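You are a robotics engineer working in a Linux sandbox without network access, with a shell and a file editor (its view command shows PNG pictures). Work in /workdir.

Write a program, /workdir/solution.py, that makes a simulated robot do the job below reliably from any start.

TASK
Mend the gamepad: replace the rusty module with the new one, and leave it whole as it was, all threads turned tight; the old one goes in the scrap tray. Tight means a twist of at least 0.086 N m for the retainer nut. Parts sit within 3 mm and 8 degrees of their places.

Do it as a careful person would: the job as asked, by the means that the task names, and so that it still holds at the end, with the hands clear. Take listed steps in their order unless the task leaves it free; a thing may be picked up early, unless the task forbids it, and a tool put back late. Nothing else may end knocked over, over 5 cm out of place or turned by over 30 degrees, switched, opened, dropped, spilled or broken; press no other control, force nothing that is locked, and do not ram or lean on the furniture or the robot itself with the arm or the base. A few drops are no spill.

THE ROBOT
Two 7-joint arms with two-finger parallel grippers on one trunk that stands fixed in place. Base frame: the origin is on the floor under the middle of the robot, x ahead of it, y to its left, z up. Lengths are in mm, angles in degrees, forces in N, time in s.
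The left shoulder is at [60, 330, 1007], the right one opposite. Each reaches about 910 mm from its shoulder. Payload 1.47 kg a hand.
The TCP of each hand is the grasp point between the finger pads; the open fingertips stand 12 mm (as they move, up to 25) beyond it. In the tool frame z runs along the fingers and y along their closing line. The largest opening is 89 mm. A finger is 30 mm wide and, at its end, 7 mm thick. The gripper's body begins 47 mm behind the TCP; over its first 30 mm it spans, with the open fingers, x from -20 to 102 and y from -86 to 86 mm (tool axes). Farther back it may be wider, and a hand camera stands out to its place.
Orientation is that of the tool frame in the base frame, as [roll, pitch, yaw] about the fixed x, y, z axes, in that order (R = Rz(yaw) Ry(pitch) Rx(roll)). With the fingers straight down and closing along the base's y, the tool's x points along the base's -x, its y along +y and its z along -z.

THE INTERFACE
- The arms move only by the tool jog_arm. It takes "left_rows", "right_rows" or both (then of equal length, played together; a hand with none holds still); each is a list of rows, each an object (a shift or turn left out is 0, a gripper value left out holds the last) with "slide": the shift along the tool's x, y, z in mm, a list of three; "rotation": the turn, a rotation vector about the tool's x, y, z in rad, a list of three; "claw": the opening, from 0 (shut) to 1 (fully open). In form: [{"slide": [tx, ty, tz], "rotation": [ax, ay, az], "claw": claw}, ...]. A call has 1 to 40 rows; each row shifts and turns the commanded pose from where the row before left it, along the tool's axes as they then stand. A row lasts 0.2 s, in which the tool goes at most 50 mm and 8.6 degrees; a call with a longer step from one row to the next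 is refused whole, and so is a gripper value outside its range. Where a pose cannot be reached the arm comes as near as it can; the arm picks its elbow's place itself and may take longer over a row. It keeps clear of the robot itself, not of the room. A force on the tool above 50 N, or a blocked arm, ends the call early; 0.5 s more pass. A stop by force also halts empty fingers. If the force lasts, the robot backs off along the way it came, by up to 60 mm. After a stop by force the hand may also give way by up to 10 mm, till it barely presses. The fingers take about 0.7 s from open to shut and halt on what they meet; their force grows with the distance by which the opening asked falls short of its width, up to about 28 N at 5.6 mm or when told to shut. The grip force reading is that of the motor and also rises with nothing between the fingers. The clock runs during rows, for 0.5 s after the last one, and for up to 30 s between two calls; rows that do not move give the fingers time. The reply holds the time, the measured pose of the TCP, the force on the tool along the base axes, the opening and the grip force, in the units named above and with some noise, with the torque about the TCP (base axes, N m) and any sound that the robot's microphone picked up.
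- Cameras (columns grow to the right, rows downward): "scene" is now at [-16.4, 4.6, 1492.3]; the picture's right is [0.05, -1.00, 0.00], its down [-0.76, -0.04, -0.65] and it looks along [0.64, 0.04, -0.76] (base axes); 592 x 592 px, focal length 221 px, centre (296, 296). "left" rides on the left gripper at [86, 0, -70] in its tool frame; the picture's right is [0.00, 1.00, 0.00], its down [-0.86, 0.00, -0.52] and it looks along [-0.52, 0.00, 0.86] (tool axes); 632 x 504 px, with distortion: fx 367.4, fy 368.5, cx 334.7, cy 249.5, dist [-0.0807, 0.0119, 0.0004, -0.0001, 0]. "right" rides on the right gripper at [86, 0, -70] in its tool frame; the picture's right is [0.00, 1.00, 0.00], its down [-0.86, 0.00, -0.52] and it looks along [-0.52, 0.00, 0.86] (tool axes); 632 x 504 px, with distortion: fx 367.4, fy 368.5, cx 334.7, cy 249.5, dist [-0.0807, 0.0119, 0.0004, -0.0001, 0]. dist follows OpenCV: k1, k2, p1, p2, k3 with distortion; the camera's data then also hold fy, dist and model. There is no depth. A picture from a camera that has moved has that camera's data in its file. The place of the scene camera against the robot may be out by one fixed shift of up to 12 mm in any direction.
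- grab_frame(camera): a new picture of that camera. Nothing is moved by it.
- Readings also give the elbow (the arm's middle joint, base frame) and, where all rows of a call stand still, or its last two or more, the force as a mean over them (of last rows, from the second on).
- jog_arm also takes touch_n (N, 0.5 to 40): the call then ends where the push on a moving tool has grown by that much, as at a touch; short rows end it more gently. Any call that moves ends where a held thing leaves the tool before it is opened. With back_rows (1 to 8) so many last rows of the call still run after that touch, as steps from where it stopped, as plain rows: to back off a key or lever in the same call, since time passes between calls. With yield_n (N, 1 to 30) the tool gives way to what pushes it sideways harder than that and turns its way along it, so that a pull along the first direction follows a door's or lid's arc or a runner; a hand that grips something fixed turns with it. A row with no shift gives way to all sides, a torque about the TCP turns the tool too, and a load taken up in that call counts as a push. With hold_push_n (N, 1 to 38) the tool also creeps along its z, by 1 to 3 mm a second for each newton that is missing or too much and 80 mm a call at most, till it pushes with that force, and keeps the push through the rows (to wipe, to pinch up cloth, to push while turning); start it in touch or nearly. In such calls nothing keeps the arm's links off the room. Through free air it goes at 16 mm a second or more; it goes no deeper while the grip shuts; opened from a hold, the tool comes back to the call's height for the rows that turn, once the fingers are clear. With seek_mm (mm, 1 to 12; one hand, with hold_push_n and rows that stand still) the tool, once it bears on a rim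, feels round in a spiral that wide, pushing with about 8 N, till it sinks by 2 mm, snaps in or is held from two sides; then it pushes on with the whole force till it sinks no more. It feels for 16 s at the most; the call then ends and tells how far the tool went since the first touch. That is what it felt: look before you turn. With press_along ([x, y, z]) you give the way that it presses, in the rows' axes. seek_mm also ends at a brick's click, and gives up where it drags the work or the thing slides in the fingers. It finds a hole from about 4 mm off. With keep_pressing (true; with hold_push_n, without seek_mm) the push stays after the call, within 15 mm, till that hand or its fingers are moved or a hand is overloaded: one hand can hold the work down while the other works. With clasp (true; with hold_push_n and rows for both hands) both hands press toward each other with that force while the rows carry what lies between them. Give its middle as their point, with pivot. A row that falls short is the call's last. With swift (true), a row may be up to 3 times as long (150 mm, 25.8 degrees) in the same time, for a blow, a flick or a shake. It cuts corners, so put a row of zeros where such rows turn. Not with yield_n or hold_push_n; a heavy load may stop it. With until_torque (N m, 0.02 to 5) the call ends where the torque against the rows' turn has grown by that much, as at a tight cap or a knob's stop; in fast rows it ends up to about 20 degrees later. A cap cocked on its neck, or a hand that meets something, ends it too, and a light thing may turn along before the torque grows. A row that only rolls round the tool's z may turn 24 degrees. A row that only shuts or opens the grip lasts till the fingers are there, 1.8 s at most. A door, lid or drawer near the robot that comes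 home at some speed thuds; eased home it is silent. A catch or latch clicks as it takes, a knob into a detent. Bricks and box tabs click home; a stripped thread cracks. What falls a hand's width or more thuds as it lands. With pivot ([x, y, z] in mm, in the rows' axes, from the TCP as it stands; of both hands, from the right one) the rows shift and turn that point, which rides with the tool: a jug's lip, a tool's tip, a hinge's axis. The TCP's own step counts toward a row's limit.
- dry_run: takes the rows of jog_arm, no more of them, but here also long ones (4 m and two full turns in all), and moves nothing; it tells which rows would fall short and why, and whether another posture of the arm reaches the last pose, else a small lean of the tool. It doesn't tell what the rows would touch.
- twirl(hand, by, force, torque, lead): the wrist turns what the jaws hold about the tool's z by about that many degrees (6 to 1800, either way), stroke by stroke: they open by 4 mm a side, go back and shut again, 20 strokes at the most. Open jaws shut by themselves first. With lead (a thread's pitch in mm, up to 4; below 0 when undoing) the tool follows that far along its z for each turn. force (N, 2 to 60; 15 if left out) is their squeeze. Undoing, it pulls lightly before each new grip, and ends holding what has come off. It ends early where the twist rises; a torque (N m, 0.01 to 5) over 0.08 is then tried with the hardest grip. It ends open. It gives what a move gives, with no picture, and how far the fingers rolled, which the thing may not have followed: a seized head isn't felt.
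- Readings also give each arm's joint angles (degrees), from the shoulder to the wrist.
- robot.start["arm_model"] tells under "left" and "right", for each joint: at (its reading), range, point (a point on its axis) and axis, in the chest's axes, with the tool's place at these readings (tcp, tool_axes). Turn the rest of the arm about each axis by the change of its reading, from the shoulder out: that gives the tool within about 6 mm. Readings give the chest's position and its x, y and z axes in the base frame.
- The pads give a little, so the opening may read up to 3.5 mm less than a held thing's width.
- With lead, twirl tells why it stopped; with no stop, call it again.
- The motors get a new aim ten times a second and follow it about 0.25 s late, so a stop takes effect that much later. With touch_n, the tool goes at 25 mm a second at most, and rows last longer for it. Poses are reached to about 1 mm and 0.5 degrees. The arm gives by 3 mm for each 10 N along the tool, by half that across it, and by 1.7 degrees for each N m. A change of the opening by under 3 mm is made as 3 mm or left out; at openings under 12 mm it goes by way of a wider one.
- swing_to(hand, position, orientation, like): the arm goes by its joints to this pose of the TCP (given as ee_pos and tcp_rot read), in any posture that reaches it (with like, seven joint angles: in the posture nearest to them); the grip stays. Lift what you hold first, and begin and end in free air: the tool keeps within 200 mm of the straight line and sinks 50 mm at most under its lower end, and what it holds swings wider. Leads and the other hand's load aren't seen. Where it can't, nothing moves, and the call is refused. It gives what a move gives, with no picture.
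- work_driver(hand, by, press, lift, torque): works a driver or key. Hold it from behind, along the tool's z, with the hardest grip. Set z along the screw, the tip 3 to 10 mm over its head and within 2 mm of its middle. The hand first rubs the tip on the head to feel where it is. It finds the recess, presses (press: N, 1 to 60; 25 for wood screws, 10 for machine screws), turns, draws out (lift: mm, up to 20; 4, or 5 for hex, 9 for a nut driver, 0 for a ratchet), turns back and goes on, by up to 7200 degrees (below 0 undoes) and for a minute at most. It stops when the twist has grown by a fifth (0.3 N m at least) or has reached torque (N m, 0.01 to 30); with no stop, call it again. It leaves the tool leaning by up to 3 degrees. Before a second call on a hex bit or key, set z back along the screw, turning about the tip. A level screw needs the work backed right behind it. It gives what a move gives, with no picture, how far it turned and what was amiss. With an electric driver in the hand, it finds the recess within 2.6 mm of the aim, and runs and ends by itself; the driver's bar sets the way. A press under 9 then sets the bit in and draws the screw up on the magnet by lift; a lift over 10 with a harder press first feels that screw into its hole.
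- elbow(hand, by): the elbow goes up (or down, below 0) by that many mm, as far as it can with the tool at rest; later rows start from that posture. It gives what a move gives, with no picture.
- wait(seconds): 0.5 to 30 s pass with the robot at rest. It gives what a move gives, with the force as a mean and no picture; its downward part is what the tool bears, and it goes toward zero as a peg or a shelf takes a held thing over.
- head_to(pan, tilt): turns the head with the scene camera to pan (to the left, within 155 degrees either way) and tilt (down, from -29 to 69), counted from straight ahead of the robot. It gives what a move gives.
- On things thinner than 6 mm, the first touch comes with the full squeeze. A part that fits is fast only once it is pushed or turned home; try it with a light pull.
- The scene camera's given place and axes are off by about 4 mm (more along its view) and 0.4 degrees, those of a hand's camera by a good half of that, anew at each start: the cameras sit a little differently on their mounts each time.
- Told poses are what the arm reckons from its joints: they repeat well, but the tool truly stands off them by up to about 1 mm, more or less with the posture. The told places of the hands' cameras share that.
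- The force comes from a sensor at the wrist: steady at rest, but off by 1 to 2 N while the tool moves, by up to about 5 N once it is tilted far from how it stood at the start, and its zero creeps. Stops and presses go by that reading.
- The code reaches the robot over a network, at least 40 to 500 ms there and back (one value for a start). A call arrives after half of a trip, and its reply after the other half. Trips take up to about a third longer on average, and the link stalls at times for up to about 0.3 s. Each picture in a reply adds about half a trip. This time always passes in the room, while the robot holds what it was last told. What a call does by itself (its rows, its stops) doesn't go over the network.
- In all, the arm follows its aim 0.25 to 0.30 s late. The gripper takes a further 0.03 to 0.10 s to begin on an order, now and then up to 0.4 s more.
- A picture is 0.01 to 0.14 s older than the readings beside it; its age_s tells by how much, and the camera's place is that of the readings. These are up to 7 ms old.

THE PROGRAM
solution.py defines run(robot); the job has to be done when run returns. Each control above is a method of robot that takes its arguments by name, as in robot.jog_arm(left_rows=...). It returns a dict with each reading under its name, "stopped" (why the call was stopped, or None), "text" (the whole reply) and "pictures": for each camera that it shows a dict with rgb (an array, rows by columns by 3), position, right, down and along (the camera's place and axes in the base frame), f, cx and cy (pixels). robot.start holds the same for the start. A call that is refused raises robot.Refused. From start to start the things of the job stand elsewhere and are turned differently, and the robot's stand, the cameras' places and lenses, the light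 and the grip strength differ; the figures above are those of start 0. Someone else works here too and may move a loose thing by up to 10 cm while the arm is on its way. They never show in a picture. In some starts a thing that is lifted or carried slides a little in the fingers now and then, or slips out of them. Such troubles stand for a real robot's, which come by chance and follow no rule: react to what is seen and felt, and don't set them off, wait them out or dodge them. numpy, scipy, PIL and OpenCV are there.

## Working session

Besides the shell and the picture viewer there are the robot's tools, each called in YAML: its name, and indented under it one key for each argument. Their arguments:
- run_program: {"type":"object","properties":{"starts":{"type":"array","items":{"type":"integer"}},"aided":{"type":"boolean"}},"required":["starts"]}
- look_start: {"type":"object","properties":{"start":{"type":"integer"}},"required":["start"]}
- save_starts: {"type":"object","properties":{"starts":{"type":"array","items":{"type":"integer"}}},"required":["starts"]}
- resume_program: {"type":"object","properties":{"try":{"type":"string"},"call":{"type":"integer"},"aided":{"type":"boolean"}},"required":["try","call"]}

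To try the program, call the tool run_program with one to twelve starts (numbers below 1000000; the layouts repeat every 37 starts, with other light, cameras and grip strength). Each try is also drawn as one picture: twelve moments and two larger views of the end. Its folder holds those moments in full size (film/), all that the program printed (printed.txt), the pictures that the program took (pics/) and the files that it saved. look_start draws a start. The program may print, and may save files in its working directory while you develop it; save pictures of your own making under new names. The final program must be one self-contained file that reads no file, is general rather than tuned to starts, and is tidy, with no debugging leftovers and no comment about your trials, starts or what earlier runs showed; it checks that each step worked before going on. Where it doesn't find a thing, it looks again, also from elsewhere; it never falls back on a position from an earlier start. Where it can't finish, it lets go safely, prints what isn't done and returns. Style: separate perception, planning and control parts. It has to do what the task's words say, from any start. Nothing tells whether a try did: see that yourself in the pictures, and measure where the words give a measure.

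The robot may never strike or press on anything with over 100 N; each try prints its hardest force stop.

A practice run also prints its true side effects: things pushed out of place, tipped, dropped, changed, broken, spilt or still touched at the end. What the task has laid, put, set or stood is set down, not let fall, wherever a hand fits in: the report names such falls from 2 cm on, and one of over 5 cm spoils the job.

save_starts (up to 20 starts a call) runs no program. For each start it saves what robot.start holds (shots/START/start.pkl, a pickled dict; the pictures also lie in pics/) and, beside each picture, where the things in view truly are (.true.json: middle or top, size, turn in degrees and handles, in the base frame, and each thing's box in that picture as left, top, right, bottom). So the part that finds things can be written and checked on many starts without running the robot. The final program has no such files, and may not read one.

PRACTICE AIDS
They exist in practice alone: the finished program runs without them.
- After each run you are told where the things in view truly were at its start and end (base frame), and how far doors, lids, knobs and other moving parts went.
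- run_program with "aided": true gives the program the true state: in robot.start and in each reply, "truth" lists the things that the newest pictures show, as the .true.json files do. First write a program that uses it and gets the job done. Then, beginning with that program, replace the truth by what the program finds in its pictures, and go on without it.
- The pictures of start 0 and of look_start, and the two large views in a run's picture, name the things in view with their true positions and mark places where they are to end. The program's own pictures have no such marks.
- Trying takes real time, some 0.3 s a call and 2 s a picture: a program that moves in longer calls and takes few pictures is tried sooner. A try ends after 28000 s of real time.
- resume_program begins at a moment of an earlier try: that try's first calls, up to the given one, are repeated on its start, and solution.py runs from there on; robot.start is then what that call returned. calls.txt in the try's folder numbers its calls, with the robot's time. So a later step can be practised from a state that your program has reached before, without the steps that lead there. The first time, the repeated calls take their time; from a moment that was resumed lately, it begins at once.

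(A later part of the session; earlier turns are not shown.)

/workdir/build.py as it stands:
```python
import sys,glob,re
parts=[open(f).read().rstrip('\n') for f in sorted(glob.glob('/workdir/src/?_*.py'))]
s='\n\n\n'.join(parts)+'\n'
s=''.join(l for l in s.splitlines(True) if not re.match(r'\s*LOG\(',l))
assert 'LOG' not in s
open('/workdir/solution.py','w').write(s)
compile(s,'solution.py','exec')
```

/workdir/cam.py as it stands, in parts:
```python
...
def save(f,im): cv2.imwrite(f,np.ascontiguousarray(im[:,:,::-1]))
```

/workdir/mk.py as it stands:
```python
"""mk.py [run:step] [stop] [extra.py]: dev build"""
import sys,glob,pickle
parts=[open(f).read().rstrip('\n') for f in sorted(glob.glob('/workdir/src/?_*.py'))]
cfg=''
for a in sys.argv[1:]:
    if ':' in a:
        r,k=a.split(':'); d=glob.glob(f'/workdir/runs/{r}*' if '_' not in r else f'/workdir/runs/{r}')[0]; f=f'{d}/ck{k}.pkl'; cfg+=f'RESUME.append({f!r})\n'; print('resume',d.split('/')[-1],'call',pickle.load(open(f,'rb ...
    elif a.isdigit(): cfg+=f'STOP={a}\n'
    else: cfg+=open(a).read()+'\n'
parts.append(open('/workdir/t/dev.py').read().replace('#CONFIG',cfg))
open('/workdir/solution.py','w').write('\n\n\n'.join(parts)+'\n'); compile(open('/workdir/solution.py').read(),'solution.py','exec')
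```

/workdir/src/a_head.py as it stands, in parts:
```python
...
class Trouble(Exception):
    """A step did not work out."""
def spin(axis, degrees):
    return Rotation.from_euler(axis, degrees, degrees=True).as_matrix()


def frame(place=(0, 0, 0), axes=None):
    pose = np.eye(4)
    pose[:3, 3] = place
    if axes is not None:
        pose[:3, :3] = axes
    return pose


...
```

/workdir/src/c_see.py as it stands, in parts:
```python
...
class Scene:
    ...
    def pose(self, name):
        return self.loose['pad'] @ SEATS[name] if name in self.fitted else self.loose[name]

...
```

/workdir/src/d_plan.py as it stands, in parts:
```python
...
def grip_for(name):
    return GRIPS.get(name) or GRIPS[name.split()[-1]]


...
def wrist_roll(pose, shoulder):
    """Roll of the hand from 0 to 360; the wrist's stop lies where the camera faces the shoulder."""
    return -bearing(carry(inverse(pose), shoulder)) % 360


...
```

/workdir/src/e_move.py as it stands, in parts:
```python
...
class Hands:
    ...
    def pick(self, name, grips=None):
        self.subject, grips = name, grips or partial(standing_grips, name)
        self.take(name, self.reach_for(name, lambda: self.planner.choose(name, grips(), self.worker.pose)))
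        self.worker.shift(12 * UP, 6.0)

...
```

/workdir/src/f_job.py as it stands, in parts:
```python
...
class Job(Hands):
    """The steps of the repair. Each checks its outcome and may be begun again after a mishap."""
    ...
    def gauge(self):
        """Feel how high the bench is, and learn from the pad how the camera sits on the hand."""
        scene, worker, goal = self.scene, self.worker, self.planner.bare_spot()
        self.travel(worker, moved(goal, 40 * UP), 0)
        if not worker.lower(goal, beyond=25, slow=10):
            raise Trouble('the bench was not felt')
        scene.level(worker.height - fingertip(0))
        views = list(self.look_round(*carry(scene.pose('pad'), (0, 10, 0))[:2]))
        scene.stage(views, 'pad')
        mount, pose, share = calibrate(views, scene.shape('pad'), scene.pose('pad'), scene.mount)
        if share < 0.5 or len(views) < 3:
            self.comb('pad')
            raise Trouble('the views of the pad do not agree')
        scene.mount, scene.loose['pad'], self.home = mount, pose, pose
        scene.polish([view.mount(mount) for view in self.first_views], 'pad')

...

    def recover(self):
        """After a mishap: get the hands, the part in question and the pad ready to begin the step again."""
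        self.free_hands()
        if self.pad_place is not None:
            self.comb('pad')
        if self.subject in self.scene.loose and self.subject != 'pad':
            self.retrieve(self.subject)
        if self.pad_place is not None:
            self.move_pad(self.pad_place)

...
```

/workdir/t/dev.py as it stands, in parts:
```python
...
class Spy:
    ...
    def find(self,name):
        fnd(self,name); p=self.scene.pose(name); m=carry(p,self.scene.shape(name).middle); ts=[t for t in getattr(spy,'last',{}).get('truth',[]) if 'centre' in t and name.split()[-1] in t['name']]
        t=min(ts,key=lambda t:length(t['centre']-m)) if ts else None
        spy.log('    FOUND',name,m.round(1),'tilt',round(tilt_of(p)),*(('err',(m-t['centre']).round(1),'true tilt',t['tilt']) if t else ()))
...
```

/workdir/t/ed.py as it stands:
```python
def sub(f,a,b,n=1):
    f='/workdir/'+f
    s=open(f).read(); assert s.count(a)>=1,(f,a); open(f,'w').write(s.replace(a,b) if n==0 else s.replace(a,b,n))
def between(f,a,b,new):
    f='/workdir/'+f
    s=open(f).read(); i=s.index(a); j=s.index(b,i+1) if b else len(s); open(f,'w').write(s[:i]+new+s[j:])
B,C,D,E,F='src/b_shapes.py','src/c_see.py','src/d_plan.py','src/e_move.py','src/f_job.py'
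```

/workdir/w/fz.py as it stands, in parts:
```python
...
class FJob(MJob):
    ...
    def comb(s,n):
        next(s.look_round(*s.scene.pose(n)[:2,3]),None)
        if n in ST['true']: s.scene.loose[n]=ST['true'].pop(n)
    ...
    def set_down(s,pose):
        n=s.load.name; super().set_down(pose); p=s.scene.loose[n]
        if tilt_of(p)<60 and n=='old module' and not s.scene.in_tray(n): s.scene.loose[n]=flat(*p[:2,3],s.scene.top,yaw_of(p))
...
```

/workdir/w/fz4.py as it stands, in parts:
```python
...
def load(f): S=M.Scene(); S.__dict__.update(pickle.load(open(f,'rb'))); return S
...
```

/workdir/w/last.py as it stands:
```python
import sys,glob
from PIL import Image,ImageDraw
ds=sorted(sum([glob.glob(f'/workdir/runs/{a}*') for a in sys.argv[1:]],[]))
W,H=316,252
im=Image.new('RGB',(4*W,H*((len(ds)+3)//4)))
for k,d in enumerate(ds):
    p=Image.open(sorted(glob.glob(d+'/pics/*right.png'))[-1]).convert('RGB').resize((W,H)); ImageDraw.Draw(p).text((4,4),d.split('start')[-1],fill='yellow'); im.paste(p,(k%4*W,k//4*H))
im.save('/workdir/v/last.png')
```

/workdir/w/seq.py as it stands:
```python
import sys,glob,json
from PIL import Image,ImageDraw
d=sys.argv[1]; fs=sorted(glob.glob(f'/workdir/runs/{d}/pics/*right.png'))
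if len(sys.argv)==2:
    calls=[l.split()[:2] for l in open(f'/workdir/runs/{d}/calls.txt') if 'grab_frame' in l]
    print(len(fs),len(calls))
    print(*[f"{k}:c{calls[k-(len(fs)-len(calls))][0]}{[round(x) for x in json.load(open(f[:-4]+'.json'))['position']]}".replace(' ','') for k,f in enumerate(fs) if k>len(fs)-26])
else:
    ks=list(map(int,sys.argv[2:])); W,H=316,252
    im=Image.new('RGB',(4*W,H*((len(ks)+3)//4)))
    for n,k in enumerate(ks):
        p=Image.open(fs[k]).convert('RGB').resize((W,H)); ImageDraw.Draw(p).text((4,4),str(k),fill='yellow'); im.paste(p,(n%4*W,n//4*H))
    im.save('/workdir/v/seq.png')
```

run_program:
  starts: [138,148,149,150,151,152,153,154,155,156,157,158]

```text
start 138: the program ran to its end; ended at 1000 s after 558 calls; force stops 1, the hardest at 50 N; side effects: none; picture: runs/074_start138/film.png
truly, at the start (base frame, mm): gamepad body middle [681.0, -96.0, 766.0], turned -1.0 degrees; module middle [643.0, 21.0, 750.0], turned 170.0 degrees; top shell middle [681.0, -96.0, 770.0], turned -1.0 degrees; direction cross middle [627.0, -67.0, 791.0], turned -1.0 degrees; thumb cap middle [651.0, -87.0, 795.0], turned -1.0 degrees; thumb cap middle [711.0, -88.0, 795.0], turned -1.0 degrees; scrap tray top [537.0, 59.0, 744.0], turned -61.0 degrees; leaflet middle [575.0, 254.0, 873.0], turned 0.0 degrees; scrap tray middle [537.0, 59.0, 751.0], turned -61.0 degrees; pulley sheave middle [545.0, 435.0, 749.0], turned 180.0 degrees
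truly, at the end (base frame, mm): gamepad body middle [681.0, -97.0, 766.0], turned -1.0 degrees; module middle [652.0, -87.0, 774.0], turned 179.0 degrees; top shell middle [681.0, -97.0, 770.0], turned -1.0 degrees; direction cross middle [627.0, -67.0, 791.0], turned -3.0 degrees; thumb cap middle [651.0, -87.0, 795.0], turned -66.0 degrees; thumb cap middle [711.0, -88.0, 795.0], turned 0.0 degrees; rusty module middle [537.0, 59.0, 764.0], turned 28.0 degrees; scrap tray top [538.0, 60.0, 744.0], turned -61.0 degrees; leaflet middle [575.0, 254.0, 873.0], turned 0.0 degrees; pulley sheave middle [545.0, 435.0, 749.0], turned 180.0 degrees; flanged bearing middle [583.0, 520.0, 748.0], turned 180.0 degrees; flanged bearing middle [645.0, 520.0, 748.0], turned 180.0 degrees; knurled nut middle [570.0, 595.0, 747.0], turned -180.0 degrees; knurled nut middle [640.0, 595.0, 747.0], turned -180.0 degrees; pulley wall plate middle [820.0, 455.0, 776.0], turned 180.0 degrees
Mishap: the hand met something on its way to the cross.
The gamepad is mended, and the rusty module lies in the scrap tray.

start 148: the program ran to its end; ended at 1019 s after 560 calls; force stops 0; side effects: none; picture: runs/074_start148/film.png
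truly, at the start (base frame, mm): gamepad body middle [634.0, -49.0, 766.0], turned -58.0 degrees; module middle [783.0, -92.0, 750.0], turned -171.0 degrees; top shell middle [634.0, -49.0, 770.0], turned -58.0 degrees; direction cross middle [629.0, 13.0, 791.0], turned -58.0 degrees; thumb cap middle [626.0, -19.0, 795.0], turned -58.0 degrees; thumb cap middle [658.0, -70.0, 795.0], turned -58.0 degrees; scrap tray top [503.0, 95.0, 744.0], turned -124.0 degrees; scrap tray middle [503.0, 95.0, 751.0], turned -124.0 degrees; leaflet middle [727.0, 197.0, 873.0], turned -45.0 degrees
truly, at the end (base frame, mm): gamepad body middle [634.0, -49.0, 766.0], turned -58.0 degrees; top shell middle [634.0, -49.0, 770.0], turned -58.0 degrees; direction cross middle [628.0, 12.0, 791.0], turned -59.0 degrees; thumb cap middle [626.0, -19.0, 795.0], turned -58.0 degrees; thumb cap middle [658.0, -70.0, 795.0], turned -58.0 degrees; rusty module middle [503.0, 95.0, 764.0], turned 146.0 degrees; scrap tray top [503.0, 95.0, 744.0], turned -124.0 degrees; leaflet middle [727.0, 197.0, 873.0], turned -45.0 degrees
The gamepad is mended, and the rusty module lies in the scrap tray.

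start 149: the program ran to its end; ended at 1093 s after 559 calls; force stops 0; side effects: none; picture: runs/074_start149/film.png
truly, at the start (base frame, mm): gamepad body middle [626.0, -64.0, 766.0], turned -7.0 degrees; module middle [780.0, -112.0, 750.0], turned 16.0 degrees; top shell middle [626.0, -64.0, 770.0], turned -7.0 degrees; direction cross middle [574.0, -29.0, 791.0], turned -7.0 degrees; thumb cap middle [597.0, -51.0, 795.0], turned -7.0 degrees; thumb cap middle [657.0, -58.0, 795.0], turned -7.0 degrees; scrap tray top [566.0, 147.0, 744.0], turned -62.0 degrees; scrap tray middle [566.0, 147.0, 751.0], turned -62.0 degrees; leaflet middle [798.0, 197.0, 873.0], turned -45.0 degrees
truly, at the end (base frame, mm): gamepad body middle [625.0, -64.0, 766.0], turned -6.0 degrees; top shell middle [625.0, -64.0, 770.0], turned -6.0 degrees; direction cross middle [574.0, -30.0, 791.0], turned -7.0 degrees; thumb cap middle [596.0, -52.0, 795.0], turned -5.0 degrees; rusty module middle [572.0, 136.0, 764.0], turned -152.0 degrees; scrap tray top [567.0, 148.0, 744.0], turned -62.0 degrees
The gamepad is mended, and the rusty module lies in the scrap tray.

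start 150: the program ran to its end; ended at 1038 s after 555 calls; force stops 0; side effects: none; picture: runs/074_start150/film.png
truly, at the start (base frame, mm): gamepad body middle [590.0, -235.0, 766.0], turned -76.0 degrees; module middle [657.0, -78.0, 750.0], turned 68.0 degrees; top shell middle [590.0, -235.0, 770.0], turned -76.0 degrees; direction cross middle [605.0, -175.0, 791.0], turned -76.0 degrees; thumb cap middle [592.0, -204.0, 795.0], turned -76.0 degrees; thumb cap middle [606.0, -262.0, 795.0], turned -76.0 degrees; scrap tray top [503.0, -31.0, 744.0], turned -85.0 degrees; scrap tray middle [503.0, -31.0, 751.0], turned -85.0 degrees; leaflet middle [692.0, 91.0, 873.0], turned -45.0 degrees
truly, at the end (base frame, mm): gamepad body middle [591.0, -235.0, 766.0], turned -76.0 degrees; module middle [593.0, -204.0, 774.0], turned 104.0 degrees; top shell middle [591.0, -236.0, 770.0], turned -76.0 degrees; direction cross middle [605.0, -175.0, 791.0], turned -78.0 degrees; thumb cap middle [593.0, -204.0, 795.0], turned -76.0 degrees; thumb cap middle [607.0, -263.0, 795.0], turned -75.0 degrees; rusty module middle [502.0, -31.0, 764.0], turned 5.0 degrees; scrap tray top [503.0, -31.0, 744.0], turned -85.0 degrees
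The gamepad is mended, and the rusty module lies in the scrap tray.

start 151: the program ran to its end; ended at 1011 s after 554 calls; force stops 0; side effects: none; picture: runs/074_start151/film.png
truly, at the start (base frame, mm): gamepad body middle [522.0, 7.0, 766.0], turned -59.0 degrees; module middle [839.0, -87.0, 750.0], turned -156.0 degrees; top shell middle [522.0, 7.0, 770.0], turned -59.0 degrees; direction cross middle [517.0, 68.0, 791.0], turned -59.0 degrees; thumb cap middle [514.0, 37.0, 795.0], turned -59.0 degrees; thumb cap middle [545.0, -14.0, 795.0], turned -59.0 degrees; scrap tray top [633.0, 81.0, 744.0], turned -51.0 degrees; scrap tray middle [633.0, 81.0, 751.0], turned -51.0 degrees; leaflet middle [763.0, 233.0, 873.0], turned -45.0 degrees
truly, at the end (base frame, mm): gamepad body middle [522.0, 7.0, 766.0], turned -59.0 degrees; top shell middle [522.0, 7.0, 770.0], turned -59.0 degrees; direction cross middle [518.0, 69.0, 791.0], turned -59.0 degrees; thumb cap middle [514.0, 38.0, 795.0], turned -59.0 degrees; thumb cap middle [545.0, -14.0, 795.0], turned -55.0 degrees; rusty module middle [633.0, 81.0, 764.0], turned 39.0 degrees; scrap tray top [633.0, 81.0, 744.0], turned -51.0 degrees; leaflet middle [763.0, 233.0, 873.0], turned -45.0 degrees
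The gamepad is mended, and the rusty module lies in the scrap tray.

start 152: the program ran to its end; ended at 1059 s after 546 calls; force stops 0; side effects: none; picture: runs/074_start152/film.png
truly, at the start (base frame, mm): gamepad body middle [699.0, -157.0, 766.0], turned -127.0 degrees; module middle [653.0, -87.0, 750.0], turned -131.0 degrees; top shell middle [699.0, -157.0, 770.0], turned -127.0 degrees; thumb cap middle [688.0, -187.0, 795.0], turned -127.0 degrees; scrap tray top [570.0, -1.0, 744.0], turned 176.0 degrees; scrap tray middle [570.0, -1.0, 751.0], turned 176.0 degrees; leaflet middle [763.0, 162.0, 873.0], turned -45.0 degrees
truly, at the end (base frame, mm): gamepad body middle [699.0, -157.0, 766.0], turned -126.0 degrees; module middle [724.0, -138.0, 774.0], turned 54.0 degrees; top shell middle [699.0, -157.0, 770.0], turned -126.0 degrees; thumb cap middle [688.0, -187.0, 795.0], turned -124.0 degrees; rusty module middle [570.0, -2.0, 764.0], turned 86.0 degrees; scrap tray top [571.0, -1.0, 744.0], turned 176.0 degrees
The gamepad is mended, and the rusty module lies in the scrap tray.

start 153: the program ran to its end; ended at 955 s after 530 calls; force stops 0; side effects: none; picture: runs/074_start153/film.png
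truly, at the start (base frame, mm): gamepad body middle [637.0, -144.0, 766.0], turned -70.0 degrees; module middle [492.0, 103.0, 750.0], turned 108.0 degrees; top shell middle [637.0, -144.0, 770.0], turned -70.0 degrees; direction cross middle [644.0, -83.0, 791.0], turned -70.0 degrees; thumb cap middle [635.0, -113.0, 795.0], turned -70.0 degrees; thumb cap middle [656.0, -169.0, 795.0], turned -70.0 degrees; scrap tray top [424.0, 19.0, 744.0], turned -34.0 degrees; scrap tray middle [424.0, 19.0, 751.0], turned -34.0 degrees; leaflet middle [692.0, 162.0, 873.0], turned -45.0 degrees
truly, at the end (base frame, mm): gamepad body middle [637.0, -144.0, 766.0], turned -70.0 degrees; module middle [635.0, -112.0, 774.0], turned 110.0 degrees; top shell middle [637.0, -144.0, 770.0], turned -69.0 degrees; thumb cap middle [635.0, -112.0, 795.0], turned -70.0 degrees; thumb cap middle [656.0, -169.0, 795.0], turned -69.0 degrees; rusty module middle [423.0, 19.0, 764.0], turned 56.0 degrees; scrap tray top [424.0, 20.0, 744.0], turned -34.0 degrees; leaflet middle [692.0, 162.0, 873.0], turned -45.0 degrees
The gamepad is mended, and the rusty module lies in the scrap tray.

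start 154: the program ran to its end; ended at 1045 s after 550 calls; force stops 0; side effects: none; picture: runs/074_start154/film.png
truly, at the start (base frame, mm): gamepad body middle [701.0, -125.0, 766.0], turned -5.0 degrees; module middle [839.0, -182.0, 750.0], turned 11.0 degrees; top shell middle [701.0, -125.0, 770.0], turned -5.0 degrees; direction cross middle [649.0, -92.0, 791.0], turned -5.0 degrees; thumb cap middle [672.0, -114.0, 795.0], turned -5.0 degrees; thumb cap middle [732.0, -119.0, 795.0], turned -5.0 degrees; scrap tray top [538.0, 109.0, 744.0], turned 176.0 degrees; scrap tray middle [538.0, 109.0, 751.0], turned 176.0 degrees; leaflet middle [798.0, 197.0, 873.0], turned -45.0 degrees
truly, at the end (base frame, mm): gamepad body middle [701.0, -125.0, 766.0], turned -4.0 degrees; top shell middle [701.0, -125.0, 770.0], turned -4.0 degrees; direction cross middle [649.0, -93.0, 791.0], turned -7.0 degrees; thumb cap middle [672.0, -114.0, 795.0], turned -5.0 degrees; thumb cap middle [732.0, -118.0, 795.0], turned -4.0 degrees; rusty module middle [538.0, 109.0, 764.0], turned 86.0 degrees; scrap tray top [539.0, 110.0, 744.0], turned 176.0 degrees
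The gamepad is mended, and the rusty module lies in the scrap tray.

start 155: the program ran to its end; ended at 1027 s after 538 calls; force stops 0; side effects: none; picture: runs/074_start155/film.png
truly, at the start (base frame, mm): gamepad body middle [664.0, -160.0, 766.0], turned -99.0 degrees; module middle [738.0, -16.0, 750.0], turned 170.0 degrees; top shell middle [664.0, -160.0, 770.0], turned -99.0 degrees; direction cross middle [700.0, -110.0, 791.0], turned -99.0 degrees; thumb cap middle [678.0, -132.0, 795.0], turned -99.0 degrees; thumb cap middle [668.0, -191.0, 795.0], turned -99.0 degrees; scrap tray top [579.0, -1.0, 744.0], turned -76.0 degrees; scrap tray middle [579.0, -1.0, 751.0], turned -76.0 degrees
truly, at the end (base frame, mm): gamepad body middle [665.0, -160.0, 766.0], turned -99.0 degrees; module middle [678.0, -132.0, 774.0], turned 81.0 degrees; top shell middle [665.0, -160.0, 770.0], turned -99.0 degrees; direction cross middle [701.0, -110.0, 791.0], turned -100.0 degrees; thumb cap middle [678.0, -132.0, 795.0], turned -99.0 degrees; rusty module middle [579.0, -1.0, 764.0], turned 15.0 degrees; scrap tray top [580.0, -1.0, 744.0], turned -76.0 degrees
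The gamepad is mended, and the rusty module lies in the scrap tray.

start 156: the program ran to its end; ended at 1083 s after 604 calls; force stops 0; side effects: none; picture: runs/074_start156/film.png
truly, at the start (base frame, mm): gamepad body middle [640.0, -158.0, 766.0], turned -18.0 degrees; module middle [739.0, -266.0, 750.0], turned 50.0 degrees; top shell middle [640.0, -158.0, 770.0], turned -18.0 degrees; direction cross middle [596.0, -115.0, 791.0], turned -18.0 degrees; thumb cap middle [614.0, -140.0, 795.0], turned -18.0 degrees; thumb cap middle [671.0, -159.0, 795.0], turned -18.0 degrees; scrap tray top [467.0, 23.0, 744.0], turned 57.0 degrees; scrap tray middle [467.0, 23.0, 751.0], turned 57.0 degrees; leaflet middle [727.0, 127.0, 873.0], turned -45.0 degrees
truly, at the end (base frame, mm): gamepad body middle [640.0, -159.0, 766.0], turned -18.0 degrees; module middle [614.0, -141.0, 774.0], turned 161.0 degrees; top shell middle [640.0, -159.0, 770.0], turned -18.0 degrees; direction cross middle [597.0, -115.0, 791.0], turned -18.0 degrees; thumb cap middle [614.0, -141.0, 795.0], turned -43.0 degrees; thumb cap middle [671.0, -160.0, 795.0], turned -68.0 degrees; rusty module middle [467.0, 23.0, 764.0], turned 147.0 degrees; scrap tray top [467.0, 24.0, 744.0], turned 57.0 degrees
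Mishap: the fingers missed the nut.
Mishap: the cross has slid in the fingers.
The gamepad is mended, and the rusty module lies in the scrap tray.

start 157: the program ran to its end; ended at 972 s after 529 calls; force stops 0; side effects: none; picture: runs/074_start157/film.png
truly, at the start (base frame, mm): gamepad body middle [607.0, -133.0, 766.0], turned -103.0 degrees; module middle [605.0, 30.0, 750.0], turned 26.0 degrees; top shell middle [607.0, -133.0, 770.0], turned -103.0 degrees; direction cross middle [646.0, -86.0, 791.0], turned -103.0 degrees; thumb cap middle [622.0, -106.0, 795.0], turned -103.0 degrees; thumb cap middle [609.0, -164.0, 795.0], turned -103.0 degrees; scrap tray top [491.0, 61.0, 744.0], turned -64.0 degrees; scrap tray middle [491.0, 61.0, 751.0], turned -64.0 degrees; leaflet middle [692.0, 162.0, 873.0], turned -45.0 degrees
truly, at the end (base frame, mm): gamepad body middle [611.0, -134.0, 766.0], turned -102.0 degrees; module middle [626.0, -107.0, 774.0], turned 76.0 degrees; top shell middle [611.0, -134.0, 770.0], turned -102.0 degrees; direction cross middle [650.0, -86.0, 791.0], turned -103.0 degrees; thumb cap middle [626.0, -107.0, 795.0], turned -103.0 degrees; thumb cap middle [613.0, -165.0, 795.0], turned -102.0 degrees; rusty module middle [491.0, 61.0, 764.0], turned 27.0 degrees; scrap tray top [491.0, 61.0, 744.0], turned -64.0 degrees; leaflet middle [692.0, 162.0, 873.0], turned -45.0 degrees
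The gamepad is mended, and the rusty module lies in the scrap tray.

start 158: the program ran to its end; ended at 1144 s after 563 calls; force stops 0; side effects: none; picture: runs/074_start158/film.png
truly, at the start (base frame, mm): gamepad body middle [630.0, -106.0, 766.0], turned -5.0 degrees; module middle [560.0, 99.0, 750.0], turned 72.0 degrees; top shell middle [630.0, -106.0, 770.0], turned -5.0 degrees; direction cross middle [578.0, -73.0, 791.0], turned -5.0 degrees; thumb cap middle [601.0, -94.0, 795.0], turned -5.0 degrees; thumb cap middle [661.0, -100.0, 795.0], turned -5.0 degrees; scrap tray top [445.0, 91.0, 744.0], turned -51.0 degrees; scrap tray middle [445.0, 91.0, 751.0], turned -51.0 degrees; leaflet middle [692.0, 162.0, 873.0], turned -45.0 degrees
truly, at the end (base frame, mm): gamepad body middle [630.0, -105.0, 766.0], turned -5.0 degrees; module middle [601.0, -93.0, 774.0], turned 175.0 degrees; top shell middle [630.0, -105.0, 770.0], turned -5.0 degrees; direction cross middle [578.0, -72.0, 791.0], turned -5.0 degrees; thumb cap middle [601.0, -93.0, 795.0], turned -9.0 degrees; thumb cap middle [661.0, -98.0, 795.0], turned -2.0 degrees; rusty module middle [445.0, 90.0, 764.0], turned 39.0 degrees; scrap tray top [445.0, 91.0, 744.0], turned -51.0 degrees; leaflet middle [692.0, 162.0, 873.0], turned -45.0 degrees
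Mishap: the right cap is not where it was.
The gamepad is mended, and the rusty module lies in the scrap tray.
```

```bash
cd /workdir && cp solution.py w/final_074.py && python3 w/last.py 074; python3 - <<'EOF'
import glob,json
for d in ('074_start138','074_start156','073_start144'):
    fs=sorted(glob.glob(f'/workdir/runs/{d}/pics/*right.json'))[1:]
    calls=[l.split()[0] for l in open(f'/workdir/runs/{d}/calls.txt') if 'grab_frame' in l]
    print(d,*[f"{k+1}:c{c}/{round(json.load(open(f))['position'][2])}" for k,(c,f) in enumerate(zip(calls,fs)) if k>22])
EOF
```

```text
074_start138 24:c99/938 25:c110/934 26:c130/935 27:c144/937 28:c163/920 29:c184/925 30:c191/912 31:c200/954 32:c207/905 33:c218/904 34:c235/893 35:c241/914 36:c246/895 37:c249/891 38:c254/905 39:c265/939 40:c277/938 41:c289/885 42:c294/914 43:c302/887 44:c308/919 45:c315/921 46:c419/922 47:c424/956 48:c432/931 49:c444/886 50:c448/948 51:c450/947 52:c452/1042 53:c454/947 54:c456/949 55:c458/1031 56:c460/887 57:c469/935 58:c477/940 59:c489/892 60:c496/938 61:c508/948 62:c520/890 63:c523/892 64:c528/938 65:c536/948 66:c548/902 67:c557/902
074_start156 24:c81/1039 25:c83/948 26:c85/948 27:c87/1038 28:c93/936 29:c103/938 30:c114/938 31:c125/932 32:c146/938 33:c156/937 34:c177/920 35:c197/924 36:c204/913 37:c214/955 38:c220/904 39:c232/905 40:c250/891 41:c255/917 42:c260/895 43:c262/891 44:c268/905 45:c277/939 46:c290/939 47:c303/886 48:c308/914 49:c316/888 50:c323/947 51:c325/949 52:c327/1038 53:c329/947 54:c331/948 55:c333/1039 56:c336/888 57:c342/920 58:c352/922 59:c457/923 60:c462/958 61:c470/932 62:c483/887 63:c488/934 64:c497/948 65:c499/948 66:c501/1038 67:c503/947 68:c505/948 69:c507/1039 70:c509/886 71:c514/934 72:c523/940 73:c536/891 74:c541/938 75:c552/947 76:c564/891 77:c569/938 78:c580/948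 79:c593/902 80:c603/902
073_start144 24:c84/1038 25:c86/948 26:c88/948 27:c90/1038 28:c96/936 29:c106/938 30:c120/938 31:c132/934 32:c153/937 33:c163/937 34:c176/881 35:c184/920 36:c203/926 37:c211/914 38:c220/954 39:c226/903 40:c236/905 41:c254/891 42:c259/915 43:c264/896 44:c266/891 45:c271/905 46:c278/939 47:c291/938 48:c304/886 49:c310/915 50:c318/888 51:c327/948 52:c329/949 53:c331/1038 54:c333/948 55:c335/948 56:c337/1038 57:c339/890 58:c345/920 59:c353/922 60:c458/924 61:c463/958 62:c471/932 63:c484/887 64:c489/933 65:c497/941 66:c510/892 67:c516/940 68:c524/948 69:c537/892 70:c542/938 71:c550/948 72:c564/938 73:c573/938
```

View /workdir/v/last.png

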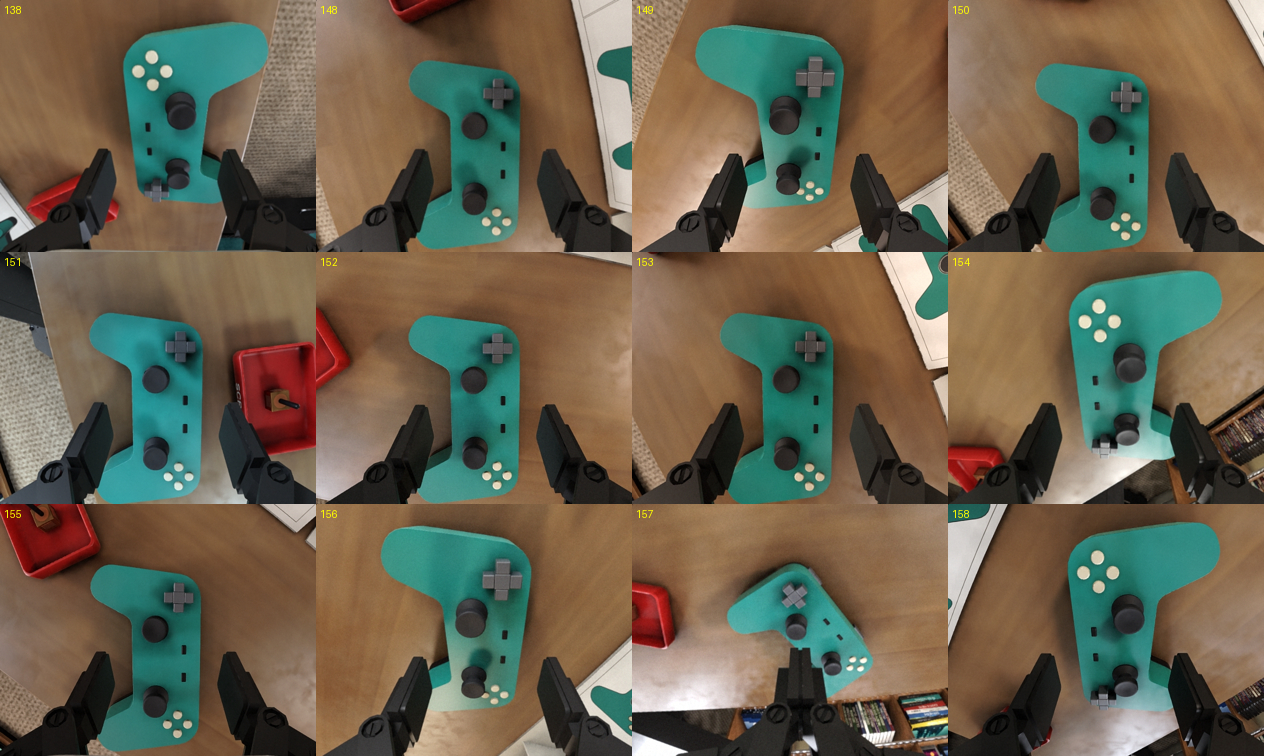

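```bash
cd /workdir && python3 w/seq.py 074_start156 49 52 54 56 && cp v/seq.png v/s1.png && python3 w/seq.py 073_start144 50 53 55 57 && cp v/seq.png v/s2.png && python3 w/seq.py 074_start138 49 52 54 56 && python3 -c "
from PIL import Image
L=[Image.open(f'v/{n}.png') for n in ('s1','s2','seq')];c=Image.new('RGB',(L[0].width,3*L[0].height))
for k,a in enumerate(L): c.paste(a,(0,k*a.height))
c.save('v/seq.png')"; sed -n '443,448p' runs/074_start138/calls.txt | xargs; python3 - <<'EOF'
import glob,json
for d,ks in (('074_start156',(49,56)),('073_start144',(50,57)),('074_start138',(49,56))):
    fs=sorted(glob.glob(f'/workdir/runs/{d}/pics/*right.json'))
    for k in ks:
        j=json.load(open(fs[k])); p,a=j['position'],j['along']; t=(745-p[2])/a[2]; print(d,k,round(p[0]+t*a[0]),round(p[1]+t*a[1]))
EOF
```

```text
443 827.2 s jog_arm 444 827.2 s grab_frame 445 830.3 s jog_arm 446 833.1 s jog_arm 447 837.2 s jog_arm 448 837.3 s grab_frame
074_start156 49 508 -166
074_start156 56 465 -103
073_start144 50 542 -77
073_start144 57 607 -20
074_start138 49 628 28
074_start138 56 629 28
```

View /workdir/v/seq.png

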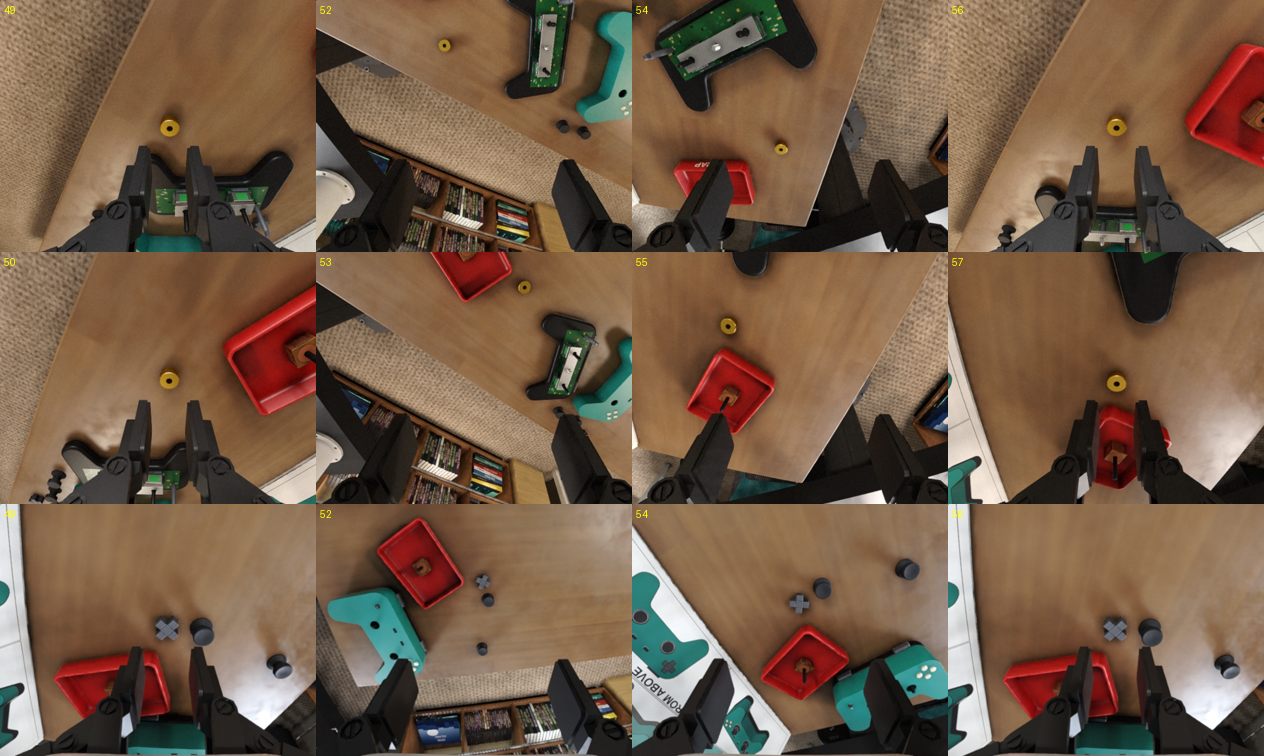

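```bash
cd /workdir && grep -l "STOP.*force\|STOP.*overload\|STOP.*50" runs/06[3-9]*/log.txt runs/05[5-9]*/log.txt; grep -h "STOP" runs/063*/log.txt | sed 's/.*STOP //; s/[0-9.]\+/#/g' | cut -c1-50 | sort | uniq -c; grep -h -B3 -A2 "STOP.*\(force\|overload\)" runs/063*/log.txt | grep -v "^ " | cut -c1-210 | head -14
```

```text
runs/063_start100/log.txt
runs/063_start101/log.txt
runs/063_start102/log.txt
runs/063_start103/log.txt
runs/063_start104/log.txt
runs/063_start105/log.txt
runs/063_start106/log.txt
runs/063_start107/log.txt
runs/063_start108/log.txt
runs/063_start109/log.txt
runs/063_start110/log.txt
runs/063_start111/log.txt
runs/064_start102/log.txt
runs/064_start1031/log.txt
runs/064_start105/log.txt
runs/064_start106/log.txt
runs/064_start110/log.txt
runs/064_start111/log.txt
runs/066_start120/log.txt
runs/068_start120/log.txt
runs/069_start120/log.txt
runs/055_start31/log.txt
runs/056_start31/log.txt
runs/057_start20/log.txt
runs/057_start46/log.txt
runs/057_start47/log.txt
runs/057_start49/log.txt
runs/057_start50/log.txt
runs/057_start51/log.txt
runs/057_start52/log.txt
runs/057_start54/log.txt
runs/057_start55/log.txt
      2 stopped in row # (left hand): the arm was blocked 
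      1 stopped in row # (left hand): the arm was blocked;
     38 stopped in row # (left hand): the force on the too
     13 stopped in row # (right hand): it sank and bears a
    313 stopped in row # (right hand): the force on the to
===== 1 gauge the bench call 13
14 gauge>travel>go>order R t 28.3 [581.2, -51.9, 803.8] F [-0.2, -0.1, -0.1] Mz 0.0 w 0.0  q [4, 38, 29, 97, -22, 50, 35] el 1211
15 gauge>travel>raise_elbow>order R t 29.5 [581.2, -52.0, 804.0] F [-0.2, -0.3, 0.3] Mz 0.0 w 0.0  right hand out of reach, approached as far as the arm can: row 1 q [11, 36, 20, 98, -16, 49, 31] el 1217
16 persist>gauge>lower>order R t 33.2 [579.9, -52.0, 763.8] F [0.0, -0.3, 0.6] Mz 0.0 w 0.0 STOP stopped in row 10 (right hand): the force on the tool changed by as mu 
17 visit>travel>go>order R t 37.7 [678.9, 11.9, 875.7] F [-0.3, -0.2, -0.1] Mz 0.0 w 88.8  q [7, 54, 39, 63, -35, 66, -95] el 1147
18 visit>travel>raise_elbow>order R t 38.9 [679.3, 12.1, 876.2] F [-0.1, -0.2, -0.2] Mz 0.0 w 88.8  right hand out of reach, approached as far as the arm can: row 1 q [16, 50, 22, 64, -19, 62, -102] el 1160
--
43 stand_module>retrieve>lift_off>order R t 116.6 [547.6, 8.2, 816.4] F [-0.2, 0.1, -0.3] Mz -0.03 w 20.0  
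44 set_down>travel>go>order R t 121.5 [578.4, -101.1, 797.7] F [-0.1, 0.1, -0.1] Mz -0.02 w 20.0  q [62, 30, -40, 132, -24, -8, -127] el 1240
45 set_down>travel>raise_elbow>order R t 123.3 [578.1, -100.7, 797.8] F [0.1, -0.1, 0.2] Mz 0.0 w 20.0  right hand out of reach, approached as far as the arm can: row 1 q [49, 28, -31, 123, -77, -2, -82] el 124
46 park>set_down>lower>order R t 125.8 [578.4, -101.7, 768.8] F [-0.3, 0.1, 0.8] Mz -0.02 w 20.0 STOP stopped in row 5 (right hand): the force on the tool changed by as muc 
47 set_down>let_load_go>grip>order R t 126.9 [578.4, -101.8, 768.7] F [-0.3, -0.1, 0.2] Mz 0.0 w 30.0  
48 park>set_down>go>order R t 128.2 [577.9, -101.4, 818.9] F [-0.5, 0.2, 0.3] Mz -0.03 w 30.0  
--
```

```bash
cd /workdir && grep -B1 -A1 -E "STOP.*(blocked|force on the tool [^c])" runs/063*/log.txt | grep -v "txt-  " | sed 's/runs.063_start//; s/.log.txt//' | cut -c1-250
```

```text
102-208 hold_pad>bear_down>press>order L t 459.9 [567.6, 30.9, 773.8] F [-12.2, 5.7, 45.7] Mz 0.25 w 0.0  
102:209 visit>travel>go>order R t 462.1 [610.3, -25.6, 834.6] F [-0.2, -0.1, -0.4] Mz -0.01 w 28.7 STOP stopped in row 2 (left hand): the force on the tool passed its limit a stops so far: 1, the hardest at 50 N q [36, 39, -10, 84, 8, 57, 124] el 120
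102-MISHAP Trouble('the right hand did not get to its goal: stopped in row 2 (left hand): the force on the tool passed its limit at 50 N (the readings are from after the stop); the commanded pose is now the measured one') 
--
110-115 <genexpr>>strain>shift>order L t 250.7 [636.9, -250.6, 801.7] F [-3.3, 3.6, 11.5] Mz -0.17 w 0.0  
110:116 hold_pad>bear_down>press>order L t 253.1 [637.0, -250.8, 801.6] F [-1.4, 1.5, 1.9] Mz -0.12 w 0.0 STOP stopped in row 6 (left hand): the arm was blocked (hand on something o stops so far: 1 
110-117 visit>travel>go>order R t 254.2 [678.6, -235.3, 866.7] F [-0.2, 0.1, 0.1] Mz 0.01 w 29.5  stops so far: 1 q [14, 36, -8, 84, 5, 60, -23] el 1214
--
110-172 <genexpr>>strain>shift>order L t 361.7 [675.8, -224.9, 813.1] F [-1.5, 3.0, 12.4] Mz -0.18 w 0.0  stops so far: 1 
110:173 hold_pad>bear_down>press>order L t 364.1 [676.9, -225.4, 812.4] F [-0.5, 1.1, 0.9] Mz -0.23 w 0.0 STOP stopped in row 6 (left hand): the arm was blocked; the commanded pose  heard: pop stops so far: 2 
110-174 visit>travel>go>order R t 366.0 [677.7, -268.3, 835.2] F [-0.3, 0.9, -0.5] Mz -0.01 w 72.0  heard: snap stops so far: 2 q [-18, 34, 20, 100, 23, 41, -88] el 1223
--
110-247 <genexpr>>strain>shift>order L t 543.4 [647.2, -170.5, 774.5] F [-2.8, 3.9, 14.5] Mz -0.18 w 0.0  stops so far: 2 
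110:248 hold_pad>bear_down>press>order L t 545.8 [647.1, -169.9, 774.4] F [-1.9, 2.4, 1.6] Mz -0.14 w 0.0 STOP stopped in row 6 (left hand): the arm was blocked (hand on something o stops so far: 3 
110-249 visit>travel>go>order R t 546.9 [677.8, -233.4, 833.9] F [-0.6, 0.7, -0.1] Mz 0.0 w 28.8  stops so far: 3 q [21, 39, -15, 85, 11, 58, 109] el 1202
```

```bash
cd /workdir && PYTHONPATH=t python3 - <<'EOF'
from ed import *
sub(F,'''    def recover(self):
''','''    def take_stock(self):
        """Find the other parts on the bench anew, since one of them may have got in the hand's way."""
        for name in [name for name in self.scene.loose if name not in ('pad', 'tray', 'old module', self.subject)]:
            self.find(name)

    def recover(self):
''')
sub(F,'''            self.comb('pad')
        if self.subject in self.scene.loose''','''            self.comb('pad')
        if self.blocked:
            self.take_stock()
        if self.subject in self.scene.loose''')
EOF
python3 mk.py; sed -n '/def take_stock/,/def persist/p' src/f_job.py
```

```text
    def take_stock(self):
        """Find the other parts on the bench anew, since one of them may have got in the hand's way."""
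        for name in [name for name in self.scene.loose if name not in ('pad', 'tray', 'old module', self.subject)]:
            self.find(name)

    def recover(self):
        """After a mishap: get the hands, the part in question and the pad ready to begin the step again."""
        self.free_hands()
        if self.pad_place is not None:
            self.comb('pad')
        if self.blocked:
            self.take_stock()
        if self.subject in self.scene.loose and self.subject != 'pad':
            self.retrieve(self.subject)
        if self.pad_place is not None:
            self.move_pad(self.pad_place)

    def persist(self, step):
```

run_program:
  starts: [138]
  aided: true

```text
start 138: the program ran to its end; ended at 943 s after 528 calls; force stops 0; side effects: none; picture: runs/075_start138/film.png
truly, at the start (base frame, mm): gamepad body middle [681.0, -96.0, 766.0], turned -1.0 degrees; module middle [643.0, 21.0, 750.0], turned 170.0 degrees; top shell middle [681.0, -96.0, 770.0], turned -1.0 degrees; direction cross middle [627.0, -67.0, 791.0], turned -1.0 degrees; thumb cap middle [651.0, -87.0, 795.0], turned -1.0 degrees; thumb cap middle [711.0, -88.0, 795.0], turned -1.0 degrees; scrap tray top [537.0, 59.0, 744.0], turned -61.0 degrees; leaflet middle [575.0, 254.0, 873.0], turned 0.0 degrees; scrap tray middle [537.0, 59.0, 751.0], turned -61.0 degrees; pulley sheave middle [545.0, 435.0, 749.0], turned 180.0 degrees
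truly, at the end (base frame, mm): gamepad body middle [681.0, -96.0, 766.0], turned -1.0 degrees; module middle [651.0, -87.0, 774.0], turned -91.0 degrees; top shell middle [681.0, -96.0, 770.0], turned -1.0 degrees; direction cross middle [627.0, -67.0, 791.0], turned -1.0 degrees; thumb cap middle [651.0, -87.0, 795.0], turned -4.0 degrees; thumb cap middle [711.0, -88.0, 795.0], turned -1.0 degrees; rusty module middle [537.0, 59.0, 764.0], turned 28.0 degrees; scrap tray top [538.0, 60.0, 744.0], turned -61.0 degrees; leaflet middle [575.0, 254.0, 873.0], turned 0.0 degrees; pulley sheave middle [545.0, 435.0, 749.0], turned 180.0 degrees; flanged bearing middle [583.0, 520.0, 748.0], turned 180.0 degrees; flanged bearing middle [645.0, 520.0, 748.0], turned 180.0 degrees; knurled nut middle [570.0, 595.0, 747.0], turned -180.0 degrees; knurled nut middle [640.0, 595.0, 747.0], turned -180.0 degrees; pulley wall plate middle [820.0, 455.0, 776.0], turned 180.0 degrees
done to step 20
```

```bash
cd /workdir && cat > t/x12.py <<'EOF'
SAVE=False
_po=Job.push_on; _done=set()
def push_on(self,name,seat):
    if name=='new module' and name not in _done:
        _done.add(name); self.subject=name; self.blocked=True; raise Trouble('test')
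    if name=='cross' and name not in _done:
        _done.add(name); S=self.scene; old=S.pose('left cap'); self.pick('left cap'); g=S.pose('cross')@grip_for('cross').pose
        p=frame((*(g[:3,3]+27*g[:3,1])[:2],S.top),g[:3,:3]@spin('z',90 if wrist_roll(g,self.worker.shoulder)<180 else -90)@self.load.pose[:3,:3]); self.set_down(p); S.loose['left cap']=old
    return _po(self,name,seat)
Job.push_on=push_on
EOF
python3 mk.py 075:12 t/x12.py
```

```text
resume 075_start138 call 237
```

resume_program:
  try: "075_start138"
  call: 237
  aided: true

```text
start 138: the program ran to its end; ended at 1165 s after 422 calls; force stops 0; side effects: none; picture: runs/076_start138/film.png
truly, at the start (base frame, mm): gamepad body middle [681.0, -96.0, 766.0], turned -1.0 degrees; module middle [643.0, 21.0, 750.0], turned 170.0 degrees; top shell middle [681.0, -96.0, 770.0], turned -1.0 degrees; direction cross middle [627.0, -67.0, 791.0], turned -1.0 degrees; thumb cap middle [651.0, -87.0, 795.0], turned -1.0 degrees; thumb cap middle [711.0, -88.0, 795.0], turned -1.0 degrees; scrap tray top [537.0, 59.0, 744.0], turned -61.0 degrees; leaflet middle [575.0, 254.0, 873.0], turned 0.0 degrees; scrap tray middle [537.0, 59.0, 751.0], turned -61.0 degrees; pulley sheave middle [545.0, 435.0, 749.0], turned 180.0 degrees
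truly, at the end (base frame, mm): gamepad body middle [682.0, -97.0, 766.0], turned -1.0 degrees; module middle [652.0, -87.0, 774.0], turned -90.0 degrees; top shell middle [682.0, -97.0, 770.0], turned -1.0 degrees; direction cross middle [627.0, -68.0, 791.0], turned -2.0 degrees; thumb cap middle [652.0, -87.0, 795.0], turned -27.0 degrees; thumb cap middle [712.0, -88.0, 795.0], turned -34.0 degrees; rusty module middle [537.0, 59.0, 764.0], turned 28.0 degrees; scrap tray top [538.0, 60.0, 744.0], turned -61.0 degrees; leaflet middle [575.0, 254.0, 873.0], turned 0.0 degrees; pulley sheave middle [545.0, 435.0, 749.0], turned 180.0 degrees; flanged bearing middle [583.0, 520.0, 748.0], turned 180.0 degrees; flanged bearing middle [645.0, 520.0, 748.0], turned 180.0 degrees; knurled nut middle [570.0, 595.0, 747.0], turned -180.0 degrees; knurled nut middle [640.0, 595.0, 747.0], turned -180.0 degrees; pulley wall plate middle [820.0, 455.0, 776.0], turned 180.0 degrees
Mishap: test.
Mishap: the hand met something on its way to the cross.
done to step 20
```

```bash
cd /workdir && grep -E "=====|MISHAP|FOUND|GRIP|drag" runs/076*/log.txt | cut -c1-160
```

```text
===== 12 fit the new module call 237
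MISHAP Trouble('test') 
    FOUND left cap [603.8 -20.3 747.5] tilt 0 err [-0.2 -0.3 -0.5] true tilt 0
    FOUND right cap [ 619.5 -100.2  747.5] tilt 0 err [-0.5 -0.2 -0.5] true tilt 0
    FOUND cross [628.4  28.7 744.3] tilt 0 err [ 0.4 -0.3 -0.7] true tilt 0
    FOUND shell [692.    3.1 756.1] tilt 0 err [ 1.  -0.9  0.1] true tilt 0
    FOUND nut [428.8  75.7 744.3] tilt 0 err [-0.2 -0.3 -0.7] true tilt 0
    FOUND bar [563.4 -52.1 741.3] tilt 0 err [-0.6 -1.1 -0.7] true tilt 0
    FOUND new module [ 535.7 -124.   759.3] tilt 0 err [-0.3 -1.  -0.7] true tilt 0
===== 13 lay the bar on call 350
===== 14 screw the nut on call 362
===== 15 fit the shell call 483
===== 16 fit the cross call 509
MISHAP Trouble('the hand met something on its way to the cross') 
    FOUND left cap [636.6   2.3 747.5] tilt 0 err [-0.4 -0.7 -0.5] true tilt 0
    FOUND right cap [ 619.4 -100.2  747.5] tilt 0 err [-0.6 -0.2 -0.5] true tilt 0
    FOUND cross [628.4  28.8 744.3] tilt 0 err [ 0.4 -0.2 -0.7] true tilt 0
560 retrieve>drag>settle>order R t 1014.6 [628.0, 28.6, 824.7] F [-1.2, -0.9, -0.3] Mz 0.0 w 0.0  
561 retrieve>drag>lower>order R t 1018.5 [629.2, 29.7, 774.3] F [-1.4, -1.3, 0.7] Mz 0.01 w 0.0 STOP stopped in row 9 (right hand): the force on the tool change
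562 retrieve>drag>shift>order R t 1019.5 [629.0, 29.4, 774.3] F [-1.0, -1.1, 3.6] Mz 0.01 w 0.0  
563 retrieve>drag>shift>order R t 1021.3 [634.0, 52.7, 774.3] F [-1.6, -3.2, 5.7] Mz 0.01 w 0.0  
564 retrieve>drag>go>order R t 1022.5 [633.3, 53.0, 820.7] F [-1.2, -1.1, -0.2] Mz 0.0 w 0.0  
    FOUND cross [632.1  51.1 744.3] tilt 0 err [ 0.1 -0.9 -0.7] true tilt 0
===== 17 fit the right cap call 598
===== 18 fit the left cap call 623
===== 19 put the pad back call 648
===== 20 end call 659
```

```bash
cd /workdir && python3 build.py && cp -r src src_bak_077 && cp solution.py w/cand_077.py && md5sum solution.py
```

```text
5455a2b56385c35be1bd64297a888f2d  solution.py
```

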